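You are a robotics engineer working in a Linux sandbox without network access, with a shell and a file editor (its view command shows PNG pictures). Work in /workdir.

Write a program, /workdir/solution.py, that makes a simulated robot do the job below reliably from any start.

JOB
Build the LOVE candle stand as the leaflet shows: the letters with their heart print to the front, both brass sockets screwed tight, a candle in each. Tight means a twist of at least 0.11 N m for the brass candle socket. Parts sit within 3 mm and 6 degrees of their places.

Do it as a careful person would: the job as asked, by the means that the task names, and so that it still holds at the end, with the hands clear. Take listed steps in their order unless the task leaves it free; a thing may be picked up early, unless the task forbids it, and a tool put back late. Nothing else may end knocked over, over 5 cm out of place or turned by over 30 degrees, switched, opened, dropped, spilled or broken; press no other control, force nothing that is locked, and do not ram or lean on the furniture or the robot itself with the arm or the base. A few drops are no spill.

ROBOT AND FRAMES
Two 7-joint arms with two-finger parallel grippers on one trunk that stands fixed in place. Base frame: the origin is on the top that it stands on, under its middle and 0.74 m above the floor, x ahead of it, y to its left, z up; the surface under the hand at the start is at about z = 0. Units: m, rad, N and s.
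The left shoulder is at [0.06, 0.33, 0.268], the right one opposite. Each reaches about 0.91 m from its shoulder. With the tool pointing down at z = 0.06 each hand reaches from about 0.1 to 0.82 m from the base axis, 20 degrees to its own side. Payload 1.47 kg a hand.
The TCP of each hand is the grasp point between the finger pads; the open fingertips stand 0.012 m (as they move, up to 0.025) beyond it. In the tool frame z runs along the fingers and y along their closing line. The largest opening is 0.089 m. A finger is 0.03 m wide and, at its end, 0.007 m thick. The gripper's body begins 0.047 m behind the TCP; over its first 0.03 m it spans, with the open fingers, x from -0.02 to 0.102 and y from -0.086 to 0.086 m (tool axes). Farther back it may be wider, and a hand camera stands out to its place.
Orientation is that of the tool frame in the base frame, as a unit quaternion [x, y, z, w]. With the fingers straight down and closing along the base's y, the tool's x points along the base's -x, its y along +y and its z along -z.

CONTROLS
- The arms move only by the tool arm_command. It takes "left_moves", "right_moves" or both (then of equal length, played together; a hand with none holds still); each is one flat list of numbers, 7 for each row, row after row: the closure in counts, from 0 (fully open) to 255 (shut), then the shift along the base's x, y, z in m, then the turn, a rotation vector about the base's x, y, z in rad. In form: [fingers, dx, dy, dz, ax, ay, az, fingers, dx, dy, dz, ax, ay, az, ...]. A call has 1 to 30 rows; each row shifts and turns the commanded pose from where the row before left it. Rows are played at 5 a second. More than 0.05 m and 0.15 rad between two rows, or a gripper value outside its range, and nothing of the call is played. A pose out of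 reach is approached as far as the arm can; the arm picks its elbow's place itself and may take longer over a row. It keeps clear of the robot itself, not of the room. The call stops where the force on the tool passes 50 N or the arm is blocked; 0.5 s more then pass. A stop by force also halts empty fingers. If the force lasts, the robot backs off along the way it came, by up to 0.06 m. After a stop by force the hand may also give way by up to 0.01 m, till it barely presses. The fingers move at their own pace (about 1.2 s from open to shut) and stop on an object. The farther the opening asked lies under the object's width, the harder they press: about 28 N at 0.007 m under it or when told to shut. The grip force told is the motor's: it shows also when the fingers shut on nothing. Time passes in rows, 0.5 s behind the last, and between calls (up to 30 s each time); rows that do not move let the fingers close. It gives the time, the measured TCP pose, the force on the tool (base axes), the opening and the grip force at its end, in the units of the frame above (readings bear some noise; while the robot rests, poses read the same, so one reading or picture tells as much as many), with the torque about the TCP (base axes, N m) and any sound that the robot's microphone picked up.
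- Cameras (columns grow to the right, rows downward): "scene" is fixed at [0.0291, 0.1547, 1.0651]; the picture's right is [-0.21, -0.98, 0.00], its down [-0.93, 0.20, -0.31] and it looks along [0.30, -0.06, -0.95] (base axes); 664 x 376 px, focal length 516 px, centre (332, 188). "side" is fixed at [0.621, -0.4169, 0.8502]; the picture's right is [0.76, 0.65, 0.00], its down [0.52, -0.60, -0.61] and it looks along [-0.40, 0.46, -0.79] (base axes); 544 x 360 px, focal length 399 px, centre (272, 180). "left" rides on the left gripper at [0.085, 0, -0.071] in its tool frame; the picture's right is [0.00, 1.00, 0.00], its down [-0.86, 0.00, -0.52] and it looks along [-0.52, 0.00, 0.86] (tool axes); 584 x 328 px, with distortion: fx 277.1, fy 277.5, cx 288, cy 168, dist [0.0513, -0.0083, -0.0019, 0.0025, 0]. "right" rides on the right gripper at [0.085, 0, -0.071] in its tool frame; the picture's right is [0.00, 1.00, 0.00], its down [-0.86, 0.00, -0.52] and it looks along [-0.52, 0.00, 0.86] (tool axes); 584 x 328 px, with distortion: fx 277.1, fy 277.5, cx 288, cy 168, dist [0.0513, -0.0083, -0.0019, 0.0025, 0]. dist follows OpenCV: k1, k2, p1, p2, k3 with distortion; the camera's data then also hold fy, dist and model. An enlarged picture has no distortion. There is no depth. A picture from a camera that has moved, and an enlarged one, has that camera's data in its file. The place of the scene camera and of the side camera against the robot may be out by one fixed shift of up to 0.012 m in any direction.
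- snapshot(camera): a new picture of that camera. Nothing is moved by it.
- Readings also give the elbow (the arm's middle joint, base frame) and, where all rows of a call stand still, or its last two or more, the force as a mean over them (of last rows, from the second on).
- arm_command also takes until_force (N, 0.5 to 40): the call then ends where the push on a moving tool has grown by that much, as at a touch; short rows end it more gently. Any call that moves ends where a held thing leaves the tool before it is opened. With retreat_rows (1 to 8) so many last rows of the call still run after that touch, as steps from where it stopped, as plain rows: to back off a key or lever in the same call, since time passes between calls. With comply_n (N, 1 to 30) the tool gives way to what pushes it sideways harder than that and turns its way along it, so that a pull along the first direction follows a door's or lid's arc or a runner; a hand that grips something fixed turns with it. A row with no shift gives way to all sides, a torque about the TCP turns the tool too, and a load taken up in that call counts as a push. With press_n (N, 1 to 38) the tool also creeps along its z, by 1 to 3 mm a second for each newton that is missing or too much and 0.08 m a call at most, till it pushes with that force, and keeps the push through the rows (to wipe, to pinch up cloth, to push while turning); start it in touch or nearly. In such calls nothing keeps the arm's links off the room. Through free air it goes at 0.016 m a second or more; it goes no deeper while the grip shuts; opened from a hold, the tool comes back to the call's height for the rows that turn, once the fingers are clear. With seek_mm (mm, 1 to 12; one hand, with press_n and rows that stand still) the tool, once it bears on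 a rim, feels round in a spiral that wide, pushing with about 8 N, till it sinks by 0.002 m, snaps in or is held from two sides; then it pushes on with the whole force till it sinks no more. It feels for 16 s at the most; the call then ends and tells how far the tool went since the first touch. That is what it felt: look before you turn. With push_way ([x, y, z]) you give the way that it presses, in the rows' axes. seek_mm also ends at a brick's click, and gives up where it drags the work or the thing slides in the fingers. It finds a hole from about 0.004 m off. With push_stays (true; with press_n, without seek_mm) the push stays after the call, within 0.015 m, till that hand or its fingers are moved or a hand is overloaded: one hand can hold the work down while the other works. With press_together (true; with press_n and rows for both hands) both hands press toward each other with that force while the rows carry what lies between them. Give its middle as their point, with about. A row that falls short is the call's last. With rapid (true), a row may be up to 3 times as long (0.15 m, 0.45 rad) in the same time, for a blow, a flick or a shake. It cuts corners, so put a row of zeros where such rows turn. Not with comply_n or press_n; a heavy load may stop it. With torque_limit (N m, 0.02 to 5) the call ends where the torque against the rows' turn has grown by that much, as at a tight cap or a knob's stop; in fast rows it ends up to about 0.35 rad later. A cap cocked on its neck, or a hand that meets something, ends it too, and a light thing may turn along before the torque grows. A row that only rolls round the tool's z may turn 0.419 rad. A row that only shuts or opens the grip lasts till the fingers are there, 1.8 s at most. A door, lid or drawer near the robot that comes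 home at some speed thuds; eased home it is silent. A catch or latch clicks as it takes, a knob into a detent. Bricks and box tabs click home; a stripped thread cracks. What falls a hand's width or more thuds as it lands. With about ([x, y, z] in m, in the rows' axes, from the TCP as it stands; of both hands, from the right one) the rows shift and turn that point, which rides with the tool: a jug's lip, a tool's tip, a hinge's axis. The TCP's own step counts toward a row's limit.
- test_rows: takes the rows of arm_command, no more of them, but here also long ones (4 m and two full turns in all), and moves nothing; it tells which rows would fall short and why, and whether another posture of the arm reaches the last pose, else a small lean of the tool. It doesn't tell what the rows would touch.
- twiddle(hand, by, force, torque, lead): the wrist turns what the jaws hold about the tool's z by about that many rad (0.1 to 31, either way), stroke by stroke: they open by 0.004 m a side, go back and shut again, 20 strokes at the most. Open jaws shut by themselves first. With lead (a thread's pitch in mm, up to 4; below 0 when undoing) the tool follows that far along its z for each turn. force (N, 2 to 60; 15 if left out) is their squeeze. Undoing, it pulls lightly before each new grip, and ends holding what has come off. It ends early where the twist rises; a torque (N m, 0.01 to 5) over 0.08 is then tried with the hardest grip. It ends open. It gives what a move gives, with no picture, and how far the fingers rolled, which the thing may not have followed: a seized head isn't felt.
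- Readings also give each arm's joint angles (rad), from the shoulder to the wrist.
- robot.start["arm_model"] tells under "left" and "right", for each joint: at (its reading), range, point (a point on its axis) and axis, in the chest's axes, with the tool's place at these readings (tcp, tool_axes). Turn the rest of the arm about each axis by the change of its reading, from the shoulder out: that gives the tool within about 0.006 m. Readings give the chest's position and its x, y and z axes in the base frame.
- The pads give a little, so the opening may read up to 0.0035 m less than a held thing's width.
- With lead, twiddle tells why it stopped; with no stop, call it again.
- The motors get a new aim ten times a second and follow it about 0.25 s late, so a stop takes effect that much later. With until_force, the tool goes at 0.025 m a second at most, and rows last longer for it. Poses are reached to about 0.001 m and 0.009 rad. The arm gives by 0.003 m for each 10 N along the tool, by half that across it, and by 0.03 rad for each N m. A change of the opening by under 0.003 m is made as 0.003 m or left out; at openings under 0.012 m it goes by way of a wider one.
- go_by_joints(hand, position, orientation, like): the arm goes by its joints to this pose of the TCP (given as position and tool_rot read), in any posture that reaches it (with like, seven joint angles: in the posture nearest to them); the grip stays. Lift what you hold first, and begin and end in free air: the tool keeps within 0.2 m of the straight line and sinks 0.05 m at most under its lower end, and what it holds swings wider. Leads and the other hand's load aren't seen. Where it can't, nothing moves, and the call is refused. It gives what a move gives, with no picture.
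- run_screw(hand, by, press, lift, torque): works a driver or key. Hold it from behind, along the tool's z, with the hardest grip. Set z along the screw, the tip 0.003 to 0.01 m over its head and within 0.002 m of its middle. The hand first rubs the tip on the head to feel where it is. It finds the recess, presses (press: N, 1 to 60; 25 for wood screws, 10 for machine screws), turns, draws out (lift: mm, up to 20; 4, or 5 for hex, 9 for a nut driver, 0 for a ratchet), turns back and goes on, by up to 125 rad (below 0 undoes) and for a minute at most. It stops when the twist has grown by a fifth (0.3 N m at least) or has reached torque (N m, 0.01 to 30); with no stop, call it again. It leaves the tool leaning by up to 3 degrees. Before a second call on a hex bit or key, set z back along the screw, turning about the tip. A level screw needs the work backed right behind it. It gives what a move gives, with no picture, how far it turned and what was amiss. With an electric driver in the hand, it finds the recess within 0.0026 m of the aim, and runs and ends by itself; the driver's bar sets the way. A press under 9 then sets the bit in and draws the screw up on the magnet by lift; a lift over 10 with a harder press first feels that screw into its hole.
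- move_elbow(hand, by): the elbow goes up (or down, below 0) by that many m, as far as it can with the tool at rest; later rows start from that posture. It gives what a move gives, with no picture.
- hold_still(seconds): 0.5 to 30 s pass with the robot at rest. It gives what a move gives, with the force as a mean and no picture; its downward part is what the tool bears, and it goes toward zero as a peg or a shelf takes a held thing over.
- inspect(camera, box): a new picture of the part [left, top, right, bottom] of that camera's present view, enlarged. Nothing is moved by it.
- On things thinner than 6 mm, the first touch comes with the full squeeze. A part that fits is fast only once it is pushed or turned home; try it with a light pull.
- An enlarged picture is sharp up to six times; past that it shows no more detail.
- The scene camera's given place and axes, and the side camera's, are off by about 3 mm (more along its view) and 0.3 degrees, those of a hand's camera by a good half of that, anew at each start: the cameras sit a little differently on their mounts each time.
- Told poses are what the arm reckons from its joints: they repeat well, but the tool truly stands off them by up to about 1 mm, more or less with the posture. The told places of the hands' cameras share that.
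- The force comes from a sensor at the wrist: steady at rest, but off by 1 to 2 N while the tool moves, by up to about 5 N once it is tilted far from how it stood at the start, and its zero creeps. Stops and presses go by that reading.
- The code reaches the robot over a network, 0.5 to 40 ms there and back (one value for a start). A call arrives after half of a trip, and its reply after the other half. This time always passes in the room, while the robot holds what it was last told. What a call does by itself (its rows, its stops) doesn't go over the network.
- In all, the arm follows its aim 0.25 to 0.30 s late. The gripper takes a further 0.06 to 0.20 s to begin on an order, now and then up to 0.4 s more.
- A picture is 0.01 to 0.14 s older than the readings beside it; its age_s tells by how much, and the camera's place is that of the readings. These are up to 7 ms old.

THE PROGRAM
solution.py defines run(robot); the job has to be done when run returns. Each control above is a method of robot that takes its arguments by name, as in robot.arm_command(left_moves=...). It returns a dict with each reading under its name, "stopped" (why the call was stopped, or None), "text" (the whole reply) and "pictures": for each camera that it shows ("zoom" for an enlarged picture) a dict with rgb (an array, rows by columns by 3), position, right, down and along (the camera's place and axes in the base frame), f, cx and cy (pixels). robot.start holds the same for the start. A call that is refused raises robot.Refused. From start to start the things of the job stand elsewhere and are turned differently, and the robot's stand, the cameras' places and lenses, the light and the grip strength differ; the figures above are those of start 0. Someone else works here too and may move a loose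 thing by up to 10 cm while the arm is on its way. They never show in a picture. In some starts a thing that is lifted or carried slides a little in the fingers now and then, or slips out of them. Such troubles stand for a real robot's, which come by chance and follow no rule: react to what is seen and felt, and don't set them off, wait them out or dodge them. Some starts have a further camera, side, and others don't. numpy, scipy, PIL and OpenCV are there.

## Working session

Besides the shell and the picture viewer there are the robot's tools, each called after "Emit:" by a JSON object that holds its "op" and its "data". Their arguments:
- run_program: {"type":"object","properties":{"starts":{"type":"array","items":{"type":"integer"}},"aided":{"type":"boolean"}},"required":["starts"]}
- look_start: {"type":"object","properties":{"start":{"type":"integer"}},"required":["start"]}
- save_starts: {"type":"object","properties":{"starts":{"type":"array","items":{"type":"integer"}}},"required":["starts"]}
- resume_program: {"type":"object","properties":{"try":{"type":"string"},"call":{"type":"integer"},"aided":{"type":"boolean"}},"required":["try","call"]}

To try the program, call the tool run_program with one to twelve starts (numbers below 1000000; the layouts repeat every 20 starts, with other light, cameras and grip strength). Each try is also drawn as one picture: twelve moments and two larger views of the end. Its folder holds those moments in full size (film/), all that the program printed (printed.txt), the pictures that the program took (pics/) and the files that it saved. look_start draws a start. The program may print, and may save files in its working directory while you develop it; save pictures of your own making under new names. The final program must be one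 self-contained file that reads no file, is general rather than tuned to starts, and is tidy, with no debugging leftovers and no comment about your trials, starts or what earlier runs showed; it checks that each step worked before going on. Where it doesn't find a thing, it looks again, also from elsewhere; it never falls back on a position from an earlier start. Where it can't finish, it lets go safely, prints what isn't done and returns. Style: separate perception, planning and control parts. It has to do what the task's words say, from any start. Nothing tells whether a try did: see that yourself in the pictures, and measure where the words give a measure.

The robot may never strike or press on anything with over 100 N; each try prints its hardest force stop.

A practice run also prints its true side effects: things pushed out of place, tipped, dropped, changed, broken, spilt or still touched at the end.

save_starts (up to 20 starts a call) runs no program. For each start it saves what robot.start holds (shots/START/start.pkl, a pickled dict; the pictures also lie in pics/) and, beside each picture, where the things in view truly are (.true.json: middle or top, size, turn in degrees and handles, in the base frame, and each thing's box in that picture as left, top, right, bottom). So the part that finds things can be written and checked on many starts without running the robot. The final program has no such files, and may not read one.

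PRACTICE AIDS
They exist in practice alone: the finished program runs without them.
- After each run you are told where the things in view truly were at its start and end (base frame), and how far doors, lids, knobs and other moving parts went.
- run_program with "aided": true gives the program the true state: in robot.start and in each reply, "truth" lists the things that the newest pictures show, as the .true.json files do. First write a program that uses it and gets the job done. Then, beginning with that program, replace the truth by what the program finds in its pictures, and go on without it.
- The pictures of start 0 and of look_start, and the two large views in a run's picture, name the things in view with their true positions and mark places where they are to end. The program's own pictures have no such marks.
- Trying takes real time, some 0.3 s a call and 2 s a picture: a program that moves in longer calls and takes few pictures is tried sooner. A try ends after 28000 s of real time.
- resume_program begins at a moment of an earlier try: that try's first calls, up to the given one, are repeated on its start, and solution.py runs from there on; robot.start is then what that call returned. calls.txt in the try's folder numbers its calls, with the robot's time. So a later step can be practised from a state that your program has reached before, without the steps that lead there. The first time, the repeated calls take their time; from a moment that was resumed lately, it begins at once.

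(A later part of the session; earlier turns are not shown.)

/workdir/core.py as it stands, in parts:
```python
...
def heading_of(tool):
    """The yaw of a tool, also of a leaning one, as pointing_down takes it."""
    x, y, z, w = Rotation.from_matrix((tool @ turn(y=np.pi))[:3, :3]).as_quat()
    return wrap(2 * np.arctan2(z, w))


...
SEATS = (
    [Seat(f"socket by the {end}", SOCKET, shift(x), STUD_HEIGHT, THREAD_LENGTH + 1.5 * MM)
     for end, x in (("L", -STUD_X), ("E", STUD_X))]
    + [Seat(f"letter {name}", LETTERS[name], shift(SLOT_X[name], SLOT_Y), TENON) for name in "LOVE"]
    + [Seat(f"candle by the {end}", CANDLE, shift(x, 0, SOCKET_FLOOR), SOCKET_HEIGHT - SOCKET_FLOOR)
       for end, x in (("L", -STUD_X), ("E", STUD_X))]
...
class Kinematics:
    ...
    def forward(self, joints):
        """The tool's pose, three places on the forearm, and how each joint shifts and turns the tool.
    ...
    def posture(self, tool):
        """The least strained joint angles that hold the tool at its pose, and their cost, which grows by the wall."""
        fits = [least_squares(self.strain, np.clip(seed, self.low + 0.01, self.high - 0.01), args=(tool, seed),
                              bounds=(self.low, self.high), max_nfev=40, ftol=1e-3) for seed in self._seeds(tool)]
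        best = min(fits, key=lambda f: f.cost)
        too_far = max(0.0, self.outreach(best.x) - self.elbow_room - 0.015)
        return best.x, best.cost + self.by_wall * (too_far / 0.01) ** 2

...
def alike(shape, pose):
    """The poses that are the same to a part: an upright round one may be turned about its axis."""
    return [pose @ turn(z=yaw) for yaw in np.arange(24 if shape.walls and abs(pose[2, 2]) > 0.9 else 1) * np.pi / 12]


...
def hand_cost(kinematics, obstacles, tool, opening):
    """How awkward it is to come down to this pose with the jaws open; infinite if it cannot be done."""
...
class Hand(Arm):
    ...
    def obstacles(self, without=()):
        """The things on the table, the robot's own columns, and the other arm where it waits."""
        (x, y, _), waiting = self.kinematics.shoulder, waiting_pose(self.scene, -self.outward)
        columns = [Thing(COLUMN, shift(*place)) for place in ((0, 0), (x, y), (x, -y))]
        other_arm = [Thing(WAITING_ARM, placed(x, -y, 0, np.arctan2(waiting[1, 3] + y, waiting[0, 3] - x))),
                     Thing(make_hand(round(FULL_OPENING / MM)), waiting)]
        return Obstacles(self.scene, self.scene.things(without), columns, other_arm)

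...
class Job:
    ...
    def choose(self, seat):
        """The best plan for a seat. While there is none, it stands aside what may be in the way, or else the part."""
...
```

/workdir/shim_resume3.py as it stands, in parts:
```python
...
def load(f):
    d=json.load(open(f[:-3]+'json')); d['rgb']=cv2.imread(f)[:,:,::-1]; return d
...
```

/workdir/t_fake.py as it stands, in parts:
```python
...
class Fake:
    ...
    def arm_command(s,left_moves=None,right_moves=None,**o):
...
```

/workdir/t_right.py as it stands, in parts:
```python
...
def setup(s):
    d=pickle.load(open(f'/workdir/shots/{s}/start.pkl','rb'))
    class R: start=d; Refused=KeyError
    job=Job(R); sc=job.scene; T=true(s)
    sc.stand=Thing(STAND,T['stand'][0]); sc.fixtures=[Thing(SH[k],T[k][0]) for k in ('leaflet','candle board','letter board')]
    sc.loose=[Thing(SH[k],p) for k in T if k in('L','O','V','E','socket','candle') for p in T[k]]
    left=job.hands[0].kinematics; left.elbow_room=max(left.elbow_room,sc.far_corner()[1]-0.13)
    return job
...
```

Emit:
{"op": "run_program", "data": {"starts": [1080,1081,1082,1083,1084,1087]}}

```text
start 1080: the program ran to its end; ended at 633 s after 445 calls; force stops 0; side effects: none; picture: runs/059_start1080/film.png
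truly, at the start (base frame, m): letter stand middle [0.326, 0.118, 0.017], turned -79.0 degrees; block letter l middle [0.403, 0.401, 0.045], turned -85.0 degrees; block letter o middle [0.294, 0.39, 0.045], turned -85.0 degrees; block letter v middle [0.394, 0.501, 0.045], turned -85.0 degrees; block letter e middle [0.284, 0.491, 0.045], turned -85.0 degrees; battery taper candle middle [0.43, -0.219, 0.063], turned -123.0 degrees; battery taper candle middle [0.381, -0.295, 0.063], turned -123.0 degrees; brass candle socket middle [0.35, -0.168, 0.032], turned -123.0 degrees; brass candle socket middle [0.301, -0.243, 0.032], turned -123.0 degrees; leaflet middle [0.618, 0.061, 0.133], turned -92.0 degrees; letter board middle [0.344, 0.446, 0.008], turned -85.0 degrees; candle board middle [0.363, -0.23, 0.008], turned -123.0 degrees
truly, at the end (base frame, m): letter stand middle [0.33, 0.116, 0.017], turned -80.0 degrees; block letter l middle [0.323, 0.203, 0.057], turned -80.0 degrees; block letter o middle [0.333, 0.146, 0.057], turned -80.0 degrees; block letter v middle [0.343, 0.089, 0.057], turned -80.0 degrees; block letter e middle [0.353, 0.032, 0.057], turned -80.0 degrees; battery taper candle middle [0.356, -0.031, 0.099], turned -72.0 degrees; battery taper candle middle [0.304, 0.264, 0.099], turned -17.0 degrees; brass candle socket middle [0.305, 0.264, 0.044], turned -53.0 degrees; brass candle socket middle [0.356, -0.032, 0.044], turned 105.0 degrees; candle board middle [0.364, -0.23, 0.008], turned -123.0 degrees; letter board middle [0.345, 0.446, 0.008], turned -84.0 degrees
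Done.

start 1081: the program ran to its end; ended at 842 s after 530 calls; force stops 0; side effects: none; picture: runs/059_start1081/film.png
truly, at the start (base frame, m): letter stand middle [0.327, -0.026, 0.017], turned -78.0 degrees; block letter l middle [0.339, 0.243, 0.045], turned -111.0 degrees; block letter o middle [0.237, 0.282, 0.045], turned -111.0 degrees; block letter v middle [0.376, 0.336, 0.045], turned -111.0 degrees; block letter e middle [0.273, 0.376, 0.045], turned -111.0 degrees; battery taper candle middle [0.345, -0.265, 0.063], turned -90.0 degrees; battery taper candle middle [0.345, -0.355, 0.063], turned -90.0 degrees; brass candle socket middle [0.25, -0.265, 0.032], turned -90.0 degrees; brass candle socket middle [0.25, -0.355, 0.032], turned -90.0 degrees; leaflet middle [0.556, -0.032, 0.133], turned -92.0 degrees; letter board middle [0.306, 0.309, 0.008], turned -111.0 degrees; candle board middle [0.295, -0.31, 0.008], turned -90.0 degrees
truly, at the end (base frame, m): letter stand middle [0.326, -0.024, 0.017], turned -79.0 degrees; block letter l middle [0.318, 0.063, 0.057], turned -79.0 degrees; block letter o middle [0.329, 0.006, 0.057], turned -79.0 degrees; block letter v middle [0.34, -0.051, 0.057], turned -79.0 degrees; block letter e middle [0.351, -0.108, 0.057], turned -79.0 degrees; battery taper candle middle [0.299, 0.124, 0.099], turned -8.0 degrees; battery taper candle middle [0.355, -0.171, 0.099], turned -21.0 degrees; brass candle socket middle [0.299, 0.124, 0.044], turned -120.0 degrees; brass candle socket middle [0.354, -0.171, 0.044], turned -153.0 degrees; letter board middle [0.306, 0.309, 0.008], turned -111.0 degrees; candle board middle [0.295, -0.31, 0.008], turned -90.0 degrees
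Setback: the right hand did not get there: out of reach.
Setback: the right hand did not get there: out of reach.
Done.

start 1082: the program ran to its end; ended at 711 s after 499 calls; force stops 0; side effects: none; picture: runs/059_start1082/film.png
truly, at the start (base frame, m): letter stand middle [0.266, -0.029, 0.017], turned -52.0 degrees; block letter l middle [0.353, 0.221, 0.045], turned -83.0 degrees; block letter o middle [0.244, 0.206, 0.045], turned -83.0 degrees; block letter v middle [0.34, 0.32, 0.045], turned -83.0 degrees; block letter e middle [0.231, 0.306, 0.045], turned -83.0 degrees; battery taper candle middle [0.38, -0.313, 0.063], turned -84.0 degrees; battery taper candle middle [0.389, -0.403, 0.063], turned -84.0 degrees; brass candle socket middle [0.285, -0.323, 0.032], turned -84.0 degrees; brass candle socket middle [0.294, -0.413, 0.032], turned -84.0 degrees; leaflet middle [0.574, -0.013, 0.133], turned -90.0 degrees; candle board middle [0.335, -0.363, 0.008], turned -84.0 degrees; letter board middle [0.292, 0.264, 0.008], turned -83.0 degrees
truly, at the end (base frame, m): letter stand middle [0.267, -0.032, 0.017], turned -52.0 degrees; block letter l middle [0.22, 0.041, 0.057], turned -52.0 degrees; block letter o middle [0.255, -0.005, 0.057], turned -52.0 degrees; block letter v middle [0.291, -0.05, 0.057], turned -52.0 degrees; block letter e middle [0.327, -0.095, 0.057], turned -52.0 degrees; battery taper candle middle [0.36, -0.15, 0.099], turned -153.0 degrees; battery taper candle middle [0.174, 0.086, 0.099], turned 56.0 degrees; brass candle socket middle [0.36, -0.15, 0.044], turned -132.0 degrees; brass candle socket middle [0.174, 0.086, 0.044], turned 129.0 degrees; candle board middle [0.335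, -0.363, 0.008], turned -84.0 degrees; letter board middle [0.292, 0.264, 0.008], turned -83.0 degrees
Done.

start 1083: the program ran to its end; ended at 1175 s after 758 calls; force stops 0; side effects: none; picture: runs/059_start1083/film.png
truly, at the start (base frame, m): letter stand middle [0.269, 0.029, 0.017], turned -79.0 degrees; block letter l middle [0.372, 0.336, 0.045], turned -70.0 degrees; block letter o middle [0.269, 0.298, 0.045], turned -70.0 degrees; block letter v middle [0.338, 0.43, 0.045], turned -70.0 degrees; block letter e middle [0.235, 0.393, 0.045], turned -70.0 degrees; battery taper candle middle [0.355, -0.209, 0.063], turned -90.0 degrees; battery taper candle middle [0.354, -0.299, 0.063], turned -90.0 degrees; brass candle socket middle [0.26, -0.208, 0.032], turned -90.0 degrees; brass candle socket middle [0.259, -0.298, 0.032], turned -90.0 degrees; leaflet middle [0.551, -0.008, 0.133], turned -88.0 degrees; candle board middle [0.304, -0.254, 0.008], turned -90.0 degrees; letter board middle [0.303, 0.364, 0.008], turned -70.0 degrees
truly, at the end (base frame, m): letter stand middle [0.27, 0.026, 0.017], turned -80.0 degrees; block letter l middle [0.262, 0.114, 0.057], turned -79.0 degrees; block letter o middle [0.273, 0.056, 0.057], turned -80.0 degrees; block letter v middle [0.283, 0.0, 0.057], turned -79.0 degrees; block letter e middle [0.293, -0.057, 0.057], turned -80.0 degrees; battery taper candle middle [0.297, -0.122, 0.099], turned -46.0 degrees; battery taper candle middle [0.242, 0.174, 0.099], turned 8.0 degrees; brass candle socket middle [0.243, 0.174, 0.044], turned 155.0 degrees; brass candle socket middle [0.297, -0.121, 0.044], turned -103.0 degrees; letter board middle [0.304, 0.364,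 0.008], turned -70.0 degrees; candle board middle [0.304, -0.254, 0.008], turned -91.0 degrees; leaflet middle [0.551, -0.008, 0.133], turned -88.0 degrees
Setback: the socket has slipped out of the fingers.
Setback: the V has slipped out of the fingers.
Done.

start 1084: the program ran to its end; ended at 885 s after 597 calls; force stops 0; side effects: none; picture: runs/059_start1084/film.png
truly, at the start (base frame, m): letter stand middle [0.265, -0.001, 0.017], turned 106.0 degrees; block letter l middle [0.35, 0.28, 0.045], turned -100.0 degrees; block letter o middle [0.242, 0.298, 0.045], turned -100.0 degrees; block letter v middle [0.367, 0.379, 0.045], turned -100.0 degrees; block letter e middle [0.259, 0.397, 0.045], turned -100.0 degrees; battery taper candle middle [0.383, -0.247, 0.063], turned -81.0 degrees; battery taper candle middle [0.397, -0.336, 0.063], turned -81.0 degrees; brass candle socket middle [0.29, -0.262, 0.032], turned -81.0 degrees; brass candle socket middle [0.303, -0.351, 0.032], turned -81.0 degrees; leaflet middle [0.561, 0.04, 0.133], turned -84.0 degrees; letter board middle [0.305, 0.339, 0.008], turned -100.0 degrees; candle board middle [0.341, -0.3, 0.008], turned -81.0 degrees
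truly, at the end (base frame, m): letter stand middle [0.266, -0.001, 0.017], turned 106.0 degrees; block letter l middle [0.283, -0.087, 0.057], turned 106.0 degrees; block letter o middle [0.266, -0.031, 0.057], turned 106.0 degrees; block letter v middle [0.25, 0.025, 0.057], turned 106.0 degrees; block letter e middle [0.234, 0.08, 0.057], turned 106.0 degrees; battery taper candle middle [0.309, -0.145, 0.099], turned 15.0 degrees; battery taper candle middle [0.224, 0.143, 0.099], turned -19.0 degrees; brass candle socket middle [0.224, 0.143, 0.044], turned -112.0 degrees; brass candle socket middle [0.308, -0.145, 0.044], turned 101.0 degrees; letter board middle [0.305, 0.339, 0.008], turned -100.0 degrees; candle board middle [0.341, -0.3, 0.008], turned -81.0 degrees; leaflet middle [0.561, 0.04, 0.133], turned -84.0 degrees
Setback: the socket is not where it was.
Setback: the L is not where it was.
Done.

start 1087: the program ran to its end; ended at 764 s after 562 calls; force stops 0; side effects: none; picture: runs/059_start1087/film.png
truly, at the start (base frame, m): letter stand middle [0.309, 0.068, 0.017], turned -51.0 degrees; block letter l middle [0.425, 0.388, 0.045], turned -68.0 degrees; block letter o middle [0.323, 0.347, 0.045], turned -68.0 degrees; block letter v middle [0.388, 0.481, 0.045], turned -68.0 degrees; block letter e middle [0.286, 0.44, 0.045], turned -68.0 degrees; battery taper candle middle [0.439, -0.17, 0.063], turned -98.0 degrees; battery taper candle middle [0.426, -0.259, 0.063], turned -98.0 degrees; brass candle socket middle [0.345, -0.156, 0.032], turned -98.0 degrees; brass candle socket middle [0.332, -0.245, 0.032], turned -98.0 degrees; letter board middle [0.355, 0.414, 0.008], turned -68.0 degrees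; leaflet middle [0.605, 0.097, 0.133], turned -88.0 degrees; candle board middle [0.383, -0.207, 0.008], turned -98.0 degrees
truly, at the end (base frame, m): letter stand middle [0.312, 0.066, 0.017], turned -52.0 degrees; block letter l middle [0.264, 0.139, 0.057], turned -51.0 degrees; block letter o middle [0.3, 0.093, 0.057], turned -51.0 degrees; block letter v middle [0.336, 0.048, 0.057], turned -52.0 degrees; block letter e middle [0.372, 0.003, 0.057], turned -52.0 degrees; battery taper candle middle [0.406, -0.051, 0.099], turned -16.0 degrees; battery taper candle middle [0.219, 0.183, 0.099], turned -123.0 degrees; brass candle socket middle [0.219, 0.183, 0.044], turned -42.0 degrees; brass candle socket middle [0.405, -0.051, 0.044], turned -51.0 degrees; letter board middle [0.355, 0.414, 0.008], turned -68.0 degrees; candle board middle [0.383, -0.207, 0.008], turned -98.0 degrees
Setback: the socket has slipped out of the fingers.
Done.
```

View /workdir/runs/058_start16/pics/000_scene.png

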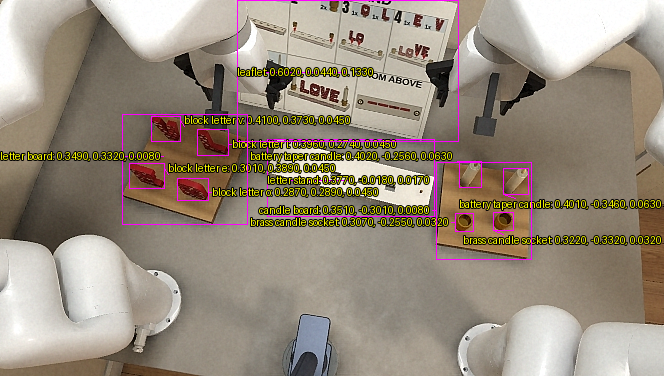

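```bash
cd /workdir && ls runs/059_start1081 && head -c 1500 runs/059_start1081/calls.txt; echo; wc runs/059_start1081/calls.txt; cat runs/059_start1081/printed.txt; cat show.py pv.py; cat shim.py tracer.py
```

```text
calls.txt
film
film.png
pics
printed.txt
solution.py
1 0.8 s arm_command
2 4.8 s go_by_joints
3 4.8 s snapshot
4 5.5 s arm_command
5 9.2 s go_by_joints
6 9.2 s snapshot
7 11.1 s go_by_joints
8 11.1 s snapshot
9 12.9 s go_by_joints
10 14.8 s go_by_joints
11 14.8 s snapshot
12 16.7 s go_by_joints
13 19.7 s snapshot
14 27.2 s go_by_joints
15 29.9 s go_by_joints
16 31.3 s arm_command
17 31.3 s snapshot
18 33.3 s go_by_joints
19 33.3 s snapshot
20 35.3 s go_by_joints
21 35.3 s snapshot
22 37.3 s go_by_joints
23 37.3 s snapshot
24 38.7 s arm_command
25 41.4 s go_by_joints
26 44.4 s go_by_joints
27 45.8 s arm_command
28 45.8 s snapshot
29 47.7 s go_by_joints
30 47.7 s snapshot
31 49.8 s go_by_joints
32 49.9 s snapshot
33 51.8 s go_by_joints
34 51.8 s snapshot
35 52.7 s arm_command
36 54.0 s arm_command
37 57.1 s go_by_joints
38 57.1 s inspect
39 59.3 s go_by_joints
40 59.3 s inspect
41 60.8 s inspect
42 62.6 s go_by_joints
43 63.4 s arm_command
44 64.8 s go_by_joints
45 64.8 s inspect
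46 67.0 s go_by_joints
47 67.0 s inspect
48 91.6 s go_by_joints
49 92.9 s arm_command
50 99.3 s arm_command
51 99.3 s inspect
52 102.1 s arm_command
53 102.1 s inspect
54 103.1 s arm_command
55 105.9 s arm_command
56 108.2 s arm_command
57 109.0 s arm_command
58 109.0 s snapshot
59 110.3 s arm_command
60 116.0 s arm_command
61 117.6 s arm_command
62 117.6 s snapshot
63 119.7 s go_by_joints
64 119.7 s snapshot
65 121.9 s go_by_joints
66 124.7 s go_by_joints
67 124.7 s snapshot
68 127.9 s go_by_joints
69 130.4 s snapshot
70 136.4 s arm_command
71 139.0 s g
  530  2120 12120 runs/059_start1081/calls.txt
Setback: the right hand did not get there: out of reach.
Setback: the right hand did not get there: out of reach.
Done.
import sys,glob
from dev import *
SH={s.name:s for s in [STAND,LEAFLET,SOCKET,CANDLE,*BOARDS,*LETTERS.values()]}
def trace(run):
    vs,L=pickle.load(open(glob.glob(f'/workdir/runs/{run}*/trace.pkl')[0],'rb'))
    class VV:
        def __len__(s): return len(vs)
        def __getitem__(s,i):
            d=vs[i]; t=d['told']
            v=View(dict(rgb=cv2.imdecode(d['jpg'],1),right=t[:3,0],down=t[:3,1],along=t[:3,2],position=t[:3,3],f=d['focal'][0],fy=d['focal'][1],cx=d['centre'][0]+.5,cy=d['centre'][1]+.5,dist=d['dist']),np.eye(4),[Thing(make_hand(o,False),p) for o,p in d['hand']]); v.pose=d['pose']; return v
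    return VV(),L
def blk(e): return [Thing(SH[n],p) for n,p in e['blockers']]
def pic(V,e,k=-1,pose=None):
    v=V[e['views'][k]]; v.blockers+=blk(e); pose=e['pose'] if pose is None else pose
    return draw(v,[(SH[e['shape']],pose)] if pose is not None else [])
if __name__=='__main__':
    ims=[]
    for a in sys.argv[1:]:
        if 'start' in a: V,L=trace(a); continue
        if a[0]=='v': im=draw(V[int(a[1:])],[]); cv2.putText(im,a,(4,16),0,.55,(255,0,0),2); ims.append(im); continue
        e=L[int(a)]
        for k in (range(len(e['views'])) if e['kind']=='search' else [-1]):
            im=pic(V,e,k); cv2.putText(im,f"{a} {e['shape']}",(4,16),0,.55,(255,0,0),2); ims.append(im)
    grid(ims,3 if len(ims)>4 else 2,'tmp/a.png')
import sys,glob,cv2,json,numpy as np
run=sys.argv[1]; ims=[]
for a in sys.argv[2:]:
    for f in glob.glob(f'/workdir/runs/{run}/pics/{int(a):03d}_*.png'):
        im=cv2.resize(cv2.imread(f),(584,328)); d=json.load(open(f[:-3]+'json'))
        cv2.putText(im,f"{a} {np.round(d['position'],3)}",(4,16),0,.5,(255,0,0),2); ims.append(im)
while len(ims)%3: ims.append(0*ims[0])
cv2.imwrite('/workdir/tmp/a.png',np.vstack([np.hstack(ims[i:i+3]) for i in range(0,len(ims),3)]))
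import sys; sys.path.insert(0,'/workdir')
import contextlib, tracer
def run(robot):
    with open('log.txt','w') as f, contextlib.redirect_stdout(f): tracer.run(robot)
    L=open('log.txt').read().split('\n')
    print('\n'.join([l[:160] for l in L if l.startswith(('!!','Not','Done'))][:12]+[l[:160] for l in L[-4:]]))
"""dev-only tracing: wraps the core with logs and overlay pictures"""
import core, pickle, traceback, time, os
from dev import *
LOG=[]; N=[0]; VIEWS={}
def log(*a): print(*a,flush=True)
def short(T): return f'({T[0,3]*1e3:.1f} {T[1,3]*1e3:.1f} {T[2,3]*1e3:.1f} y{np.degrees(yaw_of(T)):.1f} t{np.degrees(tilt_of(T)):.1f})'
def pack(v):
    k=id(v)
    if k not in VIEWS: VIEWS[k]=(v,len(VIEWS))
    return VIEWS[k][1]
def dump():
    vs=[dict(jpg=cv2.imencode('.png',v.rgb)[1],told=v.told,pose=v.pose,focal=v.focal,centre=v.centre,dist=v.distortion,hand=[(getattr(v,'op',89),b[1]) for b in map(tuple,v.blockers)]) for v,_ in VIEWS.values()]
    pickle.dump((vs,LOG),open('trace.pkl','wb'))
_look=core.Arm.look
class Spy:
    def __init__(s,r): s.r=r; s.truth=None; s.start=r.start; s.Refused=r.Refused
    def __getattr__(s,n):
        f=getattr(s.r,n)
        def g(**k):
            x=f(**k)
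            if n in('snapshot','inspect'): s.truth=x.get('truth')
            return x
        return g
SEEN={}
def truth_log(h):
    for t in h.robot.truth or []:
        c=np.array(t.get('middle',t.get('centre',[0,0,0])),float); n=t['name']
        if h.load and np.linalg.norm(c-h.held.middle)<0.04 and ('socket' in n)==(h.load.shape is SOCKET) and 'stand' not in n and 'board' not in n:
            log('    true in hand',n[-8:],(carry(inverse(h.tool),c)*1e3).round(1),'est',(carry(h.load.pose,h.load.shape.middle)*1e3).round(1),{k:v for k,v in t.items() if k in('size',) or 'turn' in k or 'tilt' in k})
def look(self,*a):
    v=_look(self,*a); truth_log(self); v.op=round(self.opening/MM); pack(v); return v
core.Arm.look=look
DEPTH=[0]
_fit=core.fit
def fit_(views,shape,guess,spread,reach=3*MM,blockers=(),pivot=None,start=None):
    r=_fit(views,shape,guess,spread,reach,blockers,pivot,start)
    if not DEPTH[0]:
        P=guess if pivot is None else pivot; d=inverse(P)@r.pose@inverse(guess)@P
        LOG.append(dict(kind='fit',views=[pack(v) for v in views],shape=shape.name,guess=guess,pose=r.pose,support=r.support,spread=spread,reach=reach,pivot=pivot,blockers=[(s.name,p) for s,p in blockers]))
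        log(f'   fit#{len(LOG)-1} {shape.name} s{r.support:.2f} {short(r.pose)} d',(d[:3,3]*1e3).round(1),np.degrees(rotvec(d)).round(1))
    return r
core.fit=fit_
_search=core.search
def search_(views,shape,rests,area,blockers=(),**k):
    DEPTH[0]+=1; t=time.time()
    try: r=_search(views,shape,rests,area,blockers,**k)
    finally: DEPTH[0]-=1
    LOG.append(dict(kind='search',views=[pack(v) for v in views],shape=shape.name,rests=rests,area=area,kw=k,pose=r[0].pose if r else None,all=[(x.pose,x.support) for x in r],blockers=[(s.name,p) for s,p in blockers]))
    log(f'   search#{len(LOG)-1} {shape.name} {time.time()-t:.0f}s',*[f's{x.support:.2f}{short(x.pose)}' for x in r[:3]])
    return r
core.search=search_
_cal=core.calibrate
def cal(*a,**k):
    r=_cal(*a,**k); log(f'   cal s{r[1].support:.2f}',short(r[1].pose),(r[0][:3,3]*1e3).round(1),rotvec(r[0]).round(4)); return r
core.calibrate=cal
def wrapm(cls,name):
    f=getattr(cls,name)
    def g(self,*a,**k):
        h=self if isinstance(self,core.Arm) else self.hands[0]
        try: r=f(self,*a,**k)
        except core.Setback as e:
            if not getattr(e,'said',0): log('!! SETBACK in',name,e); e.said=1
            raise
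        if isinstance(self,core.Arm):
            log(f' {name} t{h.readings["time_s"]:.0f} {h.side[0]} tool({h.tool[0,3]*1e3:.1f} {h.tool[1,3]*1e3:.1f} {h.tool[2,3]*1e3:.1f} h{np.degrees(heading_of(h.tool)):.0f}) w{h.opening*1e3:.1f} ey{h.elbow[1]:.2f} j4 {h.joints[3]:.2f}',('load'+short(h.held.pose)) if h.load else '',r if isinstance(r,(bool,float,str)) else '')
        else: log(f'== {name} t{h.readings["time_s"]:.0f}',getattr(a[0],'name','') if a else '')
        return r
    setattr(cls,name,g)
_order=core.Arm._order
ELB=[0,0]
def order(self,control,**k):
    def c(**k):
        reply=control(**k); self.readings['truth']=reply.get('truth')
        for l in reply['text'].split('\n'):
            if not (l.startswith(('left_','right_','chest','time_s','truth','head pan','stops so far','hardest press')) or 'allow a turn' in l or 'as much as was asked' in l or 'amount asked' in l or not l.strip()): log('!! |' if 'leant' in l or 'blocked' in l else '    |',l[:230])
        ELB[0]=max(ELB[0],reply['left_elbow'][1]-HANDS['left'].kinematics.elbow_room) if 'left' in HANDS else 0
        if 'like' in k:
            d=np.abs(np.array(reply[self.side+'_joint angles'])-k['like']).max()
            if d>0.15: log('!! posture off',self.side,np.round(k['like'],2),reply[self.side+'_joint angles'])
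        if self.side+'_moves' in k and 'like' not in k:
            K=self.kinematics; q=np.array(reply[self.side+'_joint angles']); rows=np.reshape(k[self.side+'_moves'],(-1,7)); T=self.aim; P=[]
            for r in rows: T=frame((turn(*r[4:])@T)[:3,:3],T[:3,3]+r[1:4]); P.append(T)
            if not reply['stopped']:
                p=K.trace(self.joints,P)[-1]; d=np.linalg.norm(K.forward(p)[1][0]-K.forward(q)[1][0])
                if d>0.05: log('!! elbow repicked',self.side,self.joints.round(2),'pred',p.round(2),'got',q.round(2),K.forward(p)[1][0].round(2),K.forward(q)[1][0].round(2))
        return reply
    HANDS[self.side]=self
    return _order(self,c,**k)
HANDS={}
core.Arm._order=order
for n in ('take','take_fallen','drag','set_down','lift','carry_to','put_in','lower','gauge','screw','let_go','check_seat','feel_down','steady_twist','go_by_joints','withdraw'): wrapm(core.Hand,n)
for n in ('fill','stand_aside'): wrapm(core.Job,n)
for n in ('survey','review_seats','examine','sweep'): wrapm(core.Surveyor,n)
_swing=core.swing
def swing_(*a):
    r=_swing(*a)
    if r is None or a[-1] is not None: log('!! swing', 'none' if r is None else 'with load',a[0].outward,a[2][:3,3].round(2),a[3].round(2),'->',a[4][:3,3].round(2),a[0].posture(a[4])[0].round(2))
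    return r
core.swing=swing_
def run(robot):
    try: core.run(Spy(robot))
    except Exception: log(traceback.format_exc())
    dump(); log('max left elbow over room %.3f'%ELB[0],'t',HANDS['left'].readings['time_s']); 
    for _ in range(0): log('.')
```

View /workdir/runs/059_start1081/film.png

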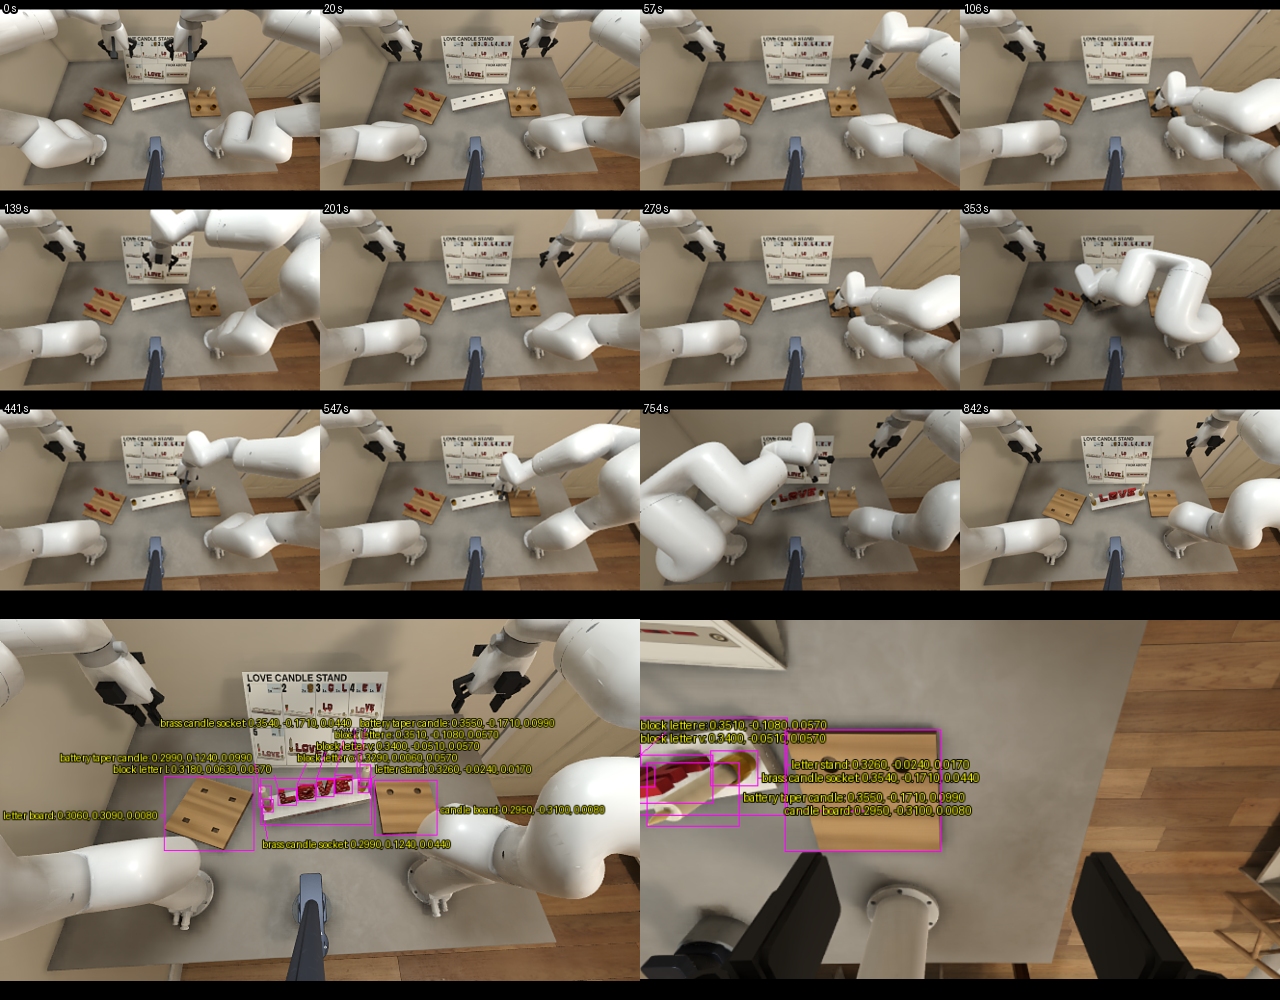

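```bash
cd /workdir && sed -n 47,62p runs/059_start1081/calls.txt; echo ...; sed -n 84,150p runs/059_start1081/calls.txt | tr '\n' ';'; echo; python - <<'EOF'
import glob,json,numpy as np
for f in sorted(glob.glob('/workdir/runs/059_start1081/pics/*.json'))[:70]:
    d=json.load(open(f)); print(f.split('/')[-1],np.round(d['position'],3),np.round(d['along'],2))
EOF
cat shim_resume3.py; cat t_right.py | head -40
```

```text
47 67.0 s inspect
48 91.6 s go_by_joints
49 92.9 s arm_command
50 99.3 s arm_command
51 99.3 s inspect
52 102.1 s arm_command
53 102.1 s inspect
54 103.1 s arm_command
55 105.9 s arm_command
56 108.2 s arm_command
57 109.0 s arm_command
58 109.0 s snapshot
59 110.3 s arm_command
60 116.0 s arm_command
61 117.6 s arm_command
62 117.6 s snapshot
...
84 151.8 s go_by_joints;85 151.8 s inspect;86 154.0 s go_by_joints;87 154.0 s inspect;88 176.3 s go_by_joints;89 178.5 s arm_command;90 184.7 s arm_command;91 184.7 s inspect;92 187.4 s arm_command;93 187.4 s inspect;94 188.4 s arm_command;95 190.9 s arm_command;96 193.3 s arm_command;97 194.1 s arm_command;98 194.1 s snapshot;99 195.4 s arm_command;100 201.1 s arm_command;101 202.7 s arm_command;102 202.7 s snapshot;103 204.8 s go_by_joints;104 204.8 s snapshot;105 206.9 s go_by_joints;106 209.7 s go_by_joints;107 209.7 s snapshot;108 212.8 s go_by_joints;109 215.5 s snapshot;110 221.8 s arm_command;111 224.8 s go_by_joints;112 224.8 s inspect;113 224.8 s inspect;114 226.4 s go_by_joints;115 226.4 s inspect;116 226.4 s inspect;117 228.1 s arm_command;118 230.4 s go_by_joints;119 230.4 s inspect;120 233.4 s go_by_joints;121 233.4 s inspect;122 237.0 s go_by_joints;123 237.8 s arm_command;124 239.1 s go_by_joints;125 239.2 s inspect;126 241.3 s go_by_joints;127 241.4 s inspect;128 264.5 s go_by_joints;129 265.8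 s arm_command;130 272.5 s arm_command;131 272.5 s inspect;132 275.2 s arm_command;133 275.2 s inspect;134 276.3 s arm_command;135 279.1 s arm_command;136 279.1 s inspect;137 280.2 s arm_command;138 281.2 s arm_command;139 282.2 s arm_command;140 283.1 s arm_command;141 284.5 s arm_command;142 284.5 s inspect;143 286.3 s arm_command;144 290.5 s arm_command;145 296.4 s go_by_joints;146 296.4 s inspect;147 296.5 s snapshot;148 299.3 s arm_command;149 301.6 s arm_command;150 301.6 s inspect;
000_left.json [0.353 0.152 0.364] [ 0.52  0.   -0.86]
000_right.json [ 0.282 -0.137  0.41 ] [ 0.52  0.   -0.86]
000_scene.json [-0.09  -0.004  0.779] [ 0.47 -0.02 -0.88]
000_side.json [ 0.402 -0.666  0.701] [-0.22  0.7  -0.67]
003_left.json [0.506 0.301 0.371] [-0.52  0.   -0.86]
007_right.json [ 0.506 -0.3    0.37 ] [-0.52 -0.   -0.85]
010_left.json [0.526 0.14  0.372] [-0.46 -0.25 -0.86]
013_right.json [ 0.525 -0.14   0.371] [-0.45  0.25 -0.86]
016_scene.json [-0.09  -0.004  0.779] [ 0.47 -0.02 -0.88]
021_left.json [ 0.26  -0.073  0.232] [ 0.42  0.29 -0.86]
024_left.json [ 0.338 -0.109  0.232] [-0.05  0.51 -0.86]
026_left.json [ 0.408 -0.056  0.232] [-0.48  0.19 -0.86]
028_left.json [0.396 0.029 0.232] [-0.4  -0.32 -0.86]
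035_right.json [ 0.39  -0.082  0.231] [-0.38  0.35 -0.86]
037_right.json [0.408 0.002 0.231] [-0.49 -0.16 -0.86]
040_right.json [0.341 0.06  0.23 ] [-0.09 -0.51 -0.86]
042_right.json [0.262 0.03  0.23 ] [ 0.4  -0.33 -0.86]
047_zoom.json [ 0.427 -0.4    0.304] [-0.42  0.3  -0.86]
049_zoom.json [ 0.409 -0.199  0.305] [-0.36 -0.36 -0.86]
050_zoom.json [ 0.409 -0.199  0.304] [-0.36 -0.36 -0.86]
055_zoom.json [0.416 0.204 0.305] [-0.37  0.36 -0.86]
057_zoom.json [0.431 0.403 0.304] [-0.42 -0.3  -0.86]
063_zoom.json [ 0.173 -0.301  0.29 ] [ 0.47  0.22 -0.86]
065_zoom.json [ 0.174 -0.301  0.159] [ 0.47  0.22 -0.86]
071_left.json [0.505 0.376 0.372] [-0.52 -0.   -0.86]
076_right.json [ 0.506 -0.424  0.371] [-0.52  0.   -0.86]
078_left.json [0.525 0.141 0.371] [-0.46 -0.24 -0.85]
082_right.json [ 0.525 -0.141  0.37 ] [-0.45  0.25 -0.86]
084_scene.json [-0.09  -0.004  0.779] [ 0.47 -0.02 -0.88]
088_zoom.json [ 0.48  -0.055  0.311] [-0.51  0.1  -0.86]
089_zoom.json [ 0.48  -0.055  0.31 ] [-0.51  0.1  -0.86]
091_zoom.json [0.455 0.063 0.31 ] [-0.42 -0.3  -0.86]
092_zoom.json [0.455 0.063 0.31 ] [-0.42 -0.3  -0.86]
095_zoom.json [ 0.423 -0.4    0.304] [-0.42  0.3  -0.86]
097_zoom.json [ 0.407 -0.199  0.305] [-0.37 -0.36 -0.86]
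102_zoom.json [0.416 0.201 0.304] [-0.37  0.37 -0.85]
104_zoom.json [0.432 0.402 0.304] [-0.42 -0.3  -0.86]
109_zoom.json [ 0.173 -0.302  0.291] [ 0.47  0.22 -0.86]
112_zoom.json [ 0.173 -0.3    0.16 ] [ 0.47  0.22 -0.86]
117_left.json [0.505 0.376 0.372] [-0.52 -0.   -0.86]
122_right.json [ 0.506 -0.425  0.37 ] [-0.52  0.   -0.86]
124_left.json [0.525 0.141 0.371] [-0.45 -0.25 -0.86]
127_right.json [ 0.525 -0.141  0.371] [-0.45  0.25 -0.86]
130_scene.json [-0.09  -0.004  0.779] [ 0.47 -0.02 -0.88]
133_zoom.json [ 0.479 -0.056  0.311] [-0.51  0.1  -0.86]
134_zoom.json [ 0.479 -0.056  0.311] [-0.51  0.1  -0.86]
136_zoom.json [0.455 0.062 0.311] [-0.42 -0.29 -0.86]
137_zoom.json [0.455 0.062 0.311] [-0.42 -0.29 -0.86]
141_zoom.json [ 0.424 -0.397  0.304] [-0.43  0.3  -0.85]
143_zoom.json [ 0.406 -0.2    0.304] [-0.36 -0.37 -0.86]
147_zoom.json [0.416 0.202 0.304] [-0.37  0.36 -0.86]
150_zoom.json [0.432 0.401 0.304] [-0.42 -0.3  -0.86]
155_zoom.json [ 0.172 -0.292  0.29 ] [ 0.49  0.17 -0.86]
157_zoom.json [ 0.172 -0.291  0.16 ] [ 0.48  0.17 -0.86]
161_zoom.json [ 0.172 -0.291  0.12 ] [ 0.48  0.17 -0.86]
167_zoom.json [ 0.172 -0.291  0.121] [ 0.48  0.17 -0.86]
172_zoom.json [0.216 0.14  0.36 ] [ 0.5  -0.11 -0.86]
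173_right.json [0.216 0.14  0.36 ] [ 0.5  -0.11 -0.86]
176_zoom.json [0.216 0.139 0.145] [ 0.5  -0.11 -0.86]
185_zoom.json [0.216 0.141 0.137] [ 0.5  -0.11 -0.86]
194_zoom.json [0.215 0.141 0.133] [ 0.5  -0.11 -0.86]
204_zoom.json [0.214 0.141 0.133] [ 0.5  -0.11 -0.86]
218_zoom.json [0.214 0.143 0.131] [ 0.51 -0.12 -0.85]
227_zoom.json [0.214 0.141 0.131] [ 0.5  -0.11 -0.86]
241_zoom.json [0.216 0.14  0.131] [ 0.5  -0.12 -0.86]
262_zoom.json [0.381 0.1   0.172] [-0.5   0.14 -0.85]
267_zoom.json [ 0.193 -0.417  0.29 ] [ 0.36  0.37 -0.86]
269_zoom.json [ 0.192 -0.416  0.16 ] [ 0.36  0.37 -0.86]
272_zoom.json [ 0.192 -0.416  0.117] [ 0.36  0.37 -0.86]
274_zoom.json [ 0.192 -0.416  0.118] [ 0.36  0.37 -0.86]
import sys; sys.path.insert(0,'/workdir')
import contextlib, tracer, pickle, core, numpy as np, traceback, re, json, glob, os, cv2
from core import *
from data import true
def load(f):
    d=json.load(open(f[:-3]+'json')); d['rgb']=cv2.imread(f)[:,:,::-1]; return d
def go(robot):
    run,k,upto,place=min(json.load(open('/workdir/resume.json')),key=lambda c:abs(c[4]-robot.start['time_s']))[:4]
    n=int(run.split("start")[1]); now=robot.start; spy=tracer.Spy(robot); spy.start=pickle.load(open(f'/workdir/shots/{n}/start.pkl','rb'))
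    job=Job(spy); sc=job.scene; T=true(n%20)
    fs=sorted(glob.glob(f'/workdir/runs/{run}/pics/*.png'),key=lambda f:int(os.path.basename(f).split('_')[0]))
    i=[j for j,f in enumerate(fs) if f.endswith('scene.png')][1]
    for h,ff in zip(job.hands,(fs[i+1:i+5],fs[i+5:i+9])):
        vs=[View(load(f)) for f in ff]
        for v in vs: v.blockers=[(make_hand(89,False),v.told@inverse(h.mount))]
        h.mount_error,seen=calibrate(vs,T['stand'][0]); h.calibrated=True; print('recal',ff,seen.support)
    job.hands[0].readings.update({k:v for k,v in now.items() if k!='pictures'})
    for h in job.hands: h.aim=h.tool
    sc.stand=Thing(STAND,seen.pose); sc.filled=list(SEATS[:k])
    job.undone=lambda:[s for s in SEATS[:upto] if s not in sc.filled]
    sv=job.surveyor.survey; job.surveyor.survey=lambda p:sv(np.array(place) if p is None else p)
    job.build(); job.finish()
def run(robot):
    with open('log.txt','w') as f, contextlib.redirect_stdout(f):
        try: go(robot)
        except Exception: print(traceback.format_exc())
        tracer.dump()
    L=open('log.txt').read().split('\n')
    print('\n'.join([l[:130] for l in L if l.startswith(('!! DROP','!! SETB','!! |','== stand_aside','== drag','Not','Done','Traceback'))][:24]+[l[:160] for l in L[-3:]]))
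from data import *
import sys,time
from multiprocessing import Pool
def setup(s):
    d=pickle.load(open(f'/workdir/shots/{s}/start.pkl','rb'))
    class R: start=d; Refused=KeyError
    job=Job(R); sc=job.scene; T=true(s)
    sc.stand=Thing(STAND,T['stand'][0]); sc.fixtures=[Thing(SH[k],T[k][0]) for k in ('leaflet','candle board','letter board')]
    sc.loose=[Thing(SH[k],p) for k in T if k in('L','O','V','E','socket','candle') for p in T[k]]
    left=job.hands[0].kinematics; left.elbow_room=max(left.elbow_room,sc.far_corner()[1]-0.13)
    return job
def one(i):
    rng=np.random.default_rng(i); s=rng.integers(20); job=setup(s); sc=job.scene
    k=rng.integers(8)
    for seat in SEATS[:k+1]:
        part=[p for p in sc.loose if p.shape is seat.shape][0]; src=part.middle; sc.loose.remove(part)
        if seat is not SEATS[k]: sc.filled.append(seat)
    shape=SEATS[k].shape; rests=fallen_rests(shape); rests=rests+[r for r in rests if abs(r[2,1])>0.9]*2
    while True:
        c=src+(sc.seat_pose(seat)[:3,3]-src)*rng.random()+rng.normal(size=3)*0.05
        pl=np.array([[c[0],c[1],0,rng.random()*6.28]]); pl[:,2]=ground_under(pl,sc.things())
        part=Thing(shape,spread_over(shape,rests[rng.integers(len(rests))],pl)[0])
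        P=carry(part.pose,shape.skin)
        if all(min(so.distance(carry(inverse(p),P)).min() for so in sh.solids)>-1e-4 for sh,p in sc.things()): break
    free=lambda part: all(min(so.distance(carry(inverse(p),carry(part.pose,shape.skin))).min() for so in sh.solids)>-1e-4 for sh,p in sc.things()) and ground_under(part.middle[None],sc.things())[0]==pl[0,2]
    a=rng.random()*6.28
    for _ in range(60*(i%3>0)):
        nxt=Thing(shape,shift(2*MM*np.cos(a),2*MM*np.sin(a))@part.pose)
        if not free(nxt): break
        part=nxt
    o=f'{i} lay{s} {shape.name} {part.middle.round(2)} t{np.degrees(tilt_of(part.pose)):.0f}'; t=time.time()
    for step in range(5):
        opts=[]
        for h in job.surveyor.hands_for(part.middle):
            ob=h.obstacles(); opts.append((plan_righting(h.kinematics,ob,part,free_spots(sc,h.kinematics,ob)),h))
        pl,h=min(opts,key=lambda o:o[0].cost)
        if pl.grasp is None:
            d,h=min(((plan_drag(h.kinematics,h.obstacles(),part),h) for h in job.hands),key=lambda o:o[0].cost)
            if d.start is None: o+=' | NONE'; break
            w=(d.end-d.start)[:3,3]; o+=f' | drag {h.side[0]} {d.cost:.1f} {(w[:2]*1e3).round()}'
```

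```bash
cd /workdir && python pv.py 059_start1081 63 65 109 112 157 161 && python - <<'EOF'
from t_fake import *
job=setup(1); sc=job.scene; h=job.hands[1]; K=h.kinematics
print(K.low,K.high,K.shoulder)
pl,hand,part,arc=job.choose(SEATS[0])
print(pl.cost,hand.side,part.middle,np.degrees(heading_of(pl.source@pl.grasp.tool)))
ob=h.obstacles([part])
for p in alike(*part):
    T=p@pl.grasp.tool; q,c=K.posture(T); print(round(np.degrees(heading_of(T))),q,round(c,2),round(hand_cost(K,ob,T,pl.grasp.opening),2),K.forward(q)[1][0])
EOF
```

```text
[-3.05 -2.02 -3.05 -0.05 -3.05 -1.66 -3.05] [3.05 2.06 3.05 3.16 3.05 3.11 3.05] [ 0.06 -0.33  0.27]
2.110782606797881 right [ 0.25 -0.27  0.03] 15.000000000000009
-90 [-0.48 -1.1   1.22  3.08  1.19  1.12 -1.99] 1.34 1.83 [-0.14 -0.17  0.42]
-75 [-0.48 -1.1   1.22  3.08  1.19  1.12 -2.25] 1.34 1.99 [-0.14 -0.17  0.42]
-60 [-0.48 -1.1   1.22  3.08  1.19  1.12 -2.51] 1.34 2.02 [-0.14 -0.17  0.42]
-45 [-0.38 -0.94  1.1   3.1   1.07  0.96 -2.7 ] 1.54 2.16 [-0.13 -0.2   0.46]
-30 [-0.07 -0.7   0.66  3.15  0.67  0.69 -2.69] 2.01 3.06 [-0.09 -0.29  0.52]
-15 [-0.56 -1.32  1.33  3.07  1.31  1.34  2.92] 2.53 2.8 [-0.15 -0.14  0.35]
0 [-0.5  -1.16  1.25  3.08  1.22  1.18  2.7 ] 1.46 2.03 [-0.15 -0.16  0.4 ]
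15 [-0.48 -1.1   1.22  3.08  1.19  1.12  2.46] 1.34 1.74 [-0.14 -0.17  0.42]
30 [ 0.62 -0.65 -0.5   3.16 -0.51  0.64 -3.03] 10.51 inf [-0.04 -0.43  0.53]
45 [ 0.6  -0.65 -0.46  3.16 -0.47  0.63  2.97] 10.04 inf [-0.04 -0.43  0.53]
60 [ 0.61 -0.65 -0.47  3.16 -0.48  0.64  2.72] 8.82 inf [-0.04 -0.43  0.53]
75 [-0.48 -1.1   1.22  3.08  1.19  1.12  1.42] 1.34 1.93 [-0.14 -0.17  0.42]
90 [-0.48 -1.1   1.22  3.08  1.19  1.12  1.16] 1.34 1.78 [-0.14 -0.17  0.42]
105 [-0.48 -1.1   1.22  3.08  1.19  1.12  0.89] 1.34 1.91 [-0.14 -0.17  0.42]
120 [-0.48 -1.1   1.22  3.08  1.19  1.12  0.63] 1.34 2.24 [-0.14 -0.17  0.42]
135 [-0.48 -1.1   1.22  3.08  1.19  1.12  0.37] 1.34 2.54 [-0.14 -0.17  0.42]
150 [-0.48 -1.1   1.22  3.08  1.19  1.12  0.11] 1.34 2.49 [-0.14 -0.17  0.42]
165 [-0.48 -1.1   1.22  3.08  1.19  1.12 -0.15] 1.34 inf [-0.14 -0.17  0.42]
-180 [-0.48 -1.1   1.22  3.08  1.19  1.12 -0.42] 1.34 inf [-0.14 -0.17  0.42]
-165 [-0.48 -1.1   1.22  3.08  1.19  1.12 -0.68] 1.34 inf [-0.14 -0.17  0.42]
-150 [-0.48 -1.1   1.22  3.08  1.19  1.12 -0.94] 1.34 2.02 [-0.14 -0.17  0.42]
-135 [-0.48 -1.1   1.22  3.08  1.19  1.12 -1.2 ] 1.34 1.93 [-0.14 -0.17  0.42]
-120 [-0.48 -1.1   1.22  3.08  1.19  1.12 -1.46] 1.34 1.94 [-0.14 -0.17  0.42]
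-105 [-0.48 -1.1   1.22  3.08  1.19  1.12 -1.72] 1.34 1.95 [-0.14 -0.17  0.42]
```

View /workdir/tmp/a.png

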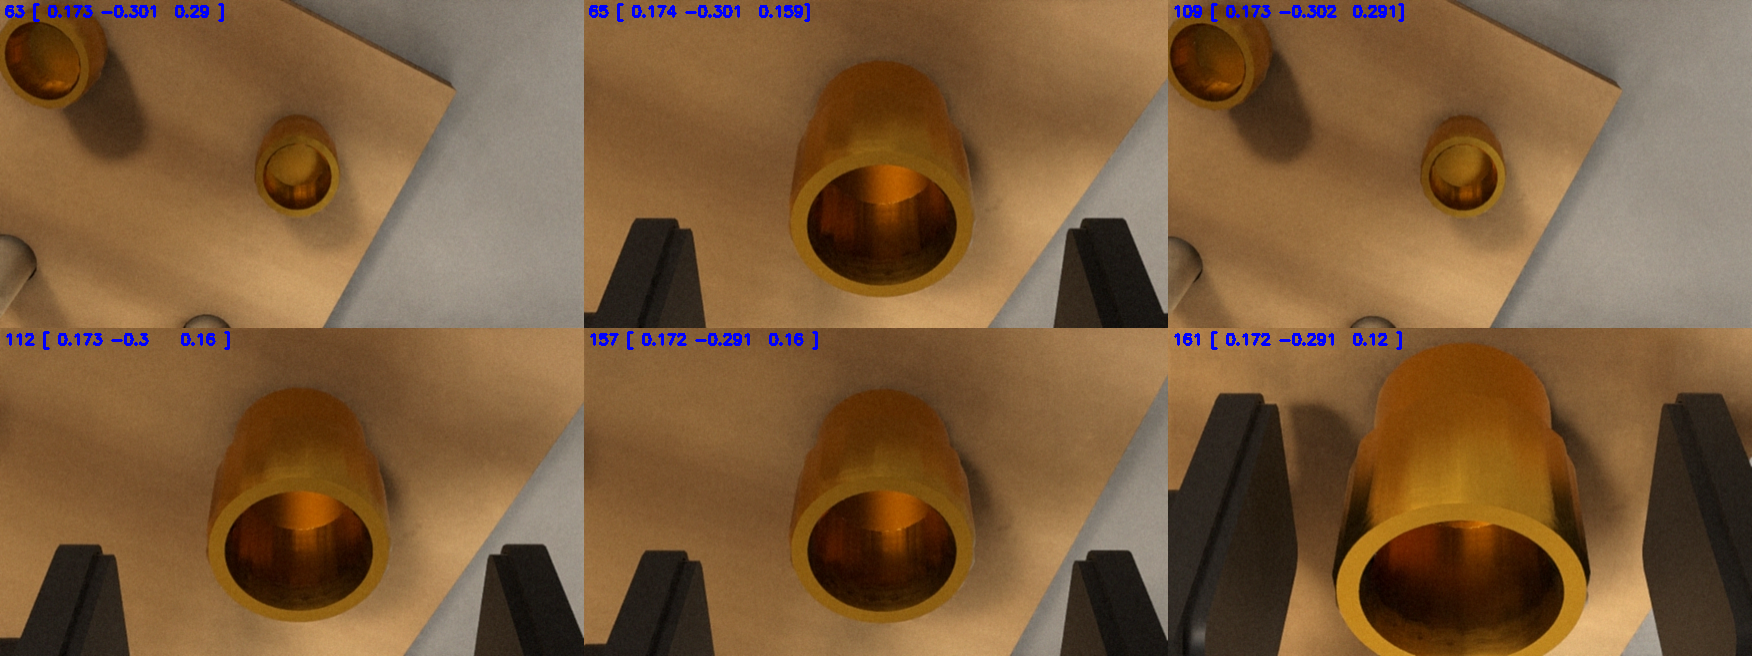

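```bash
cd /workdir && cp solution.py solution_w10a.py && cat > solution.py <<'EOF'
import numpy as np
def run(robot):
    s=robot.start
    print(s['text'][:900])
    z=s['right_position'][2]; n=int((z-0.047)/0.004)+1
    rows=[110,0,0,-(z-0.047)/n,0,0,0]*n
    print(robot.test_rows(right_moves=rows)['text'][:600])
    r=robot.arm_command(right_moves=rows,until_force=5)
    print(r['text'][:1500])
EOF
```

```text
(no output)
```

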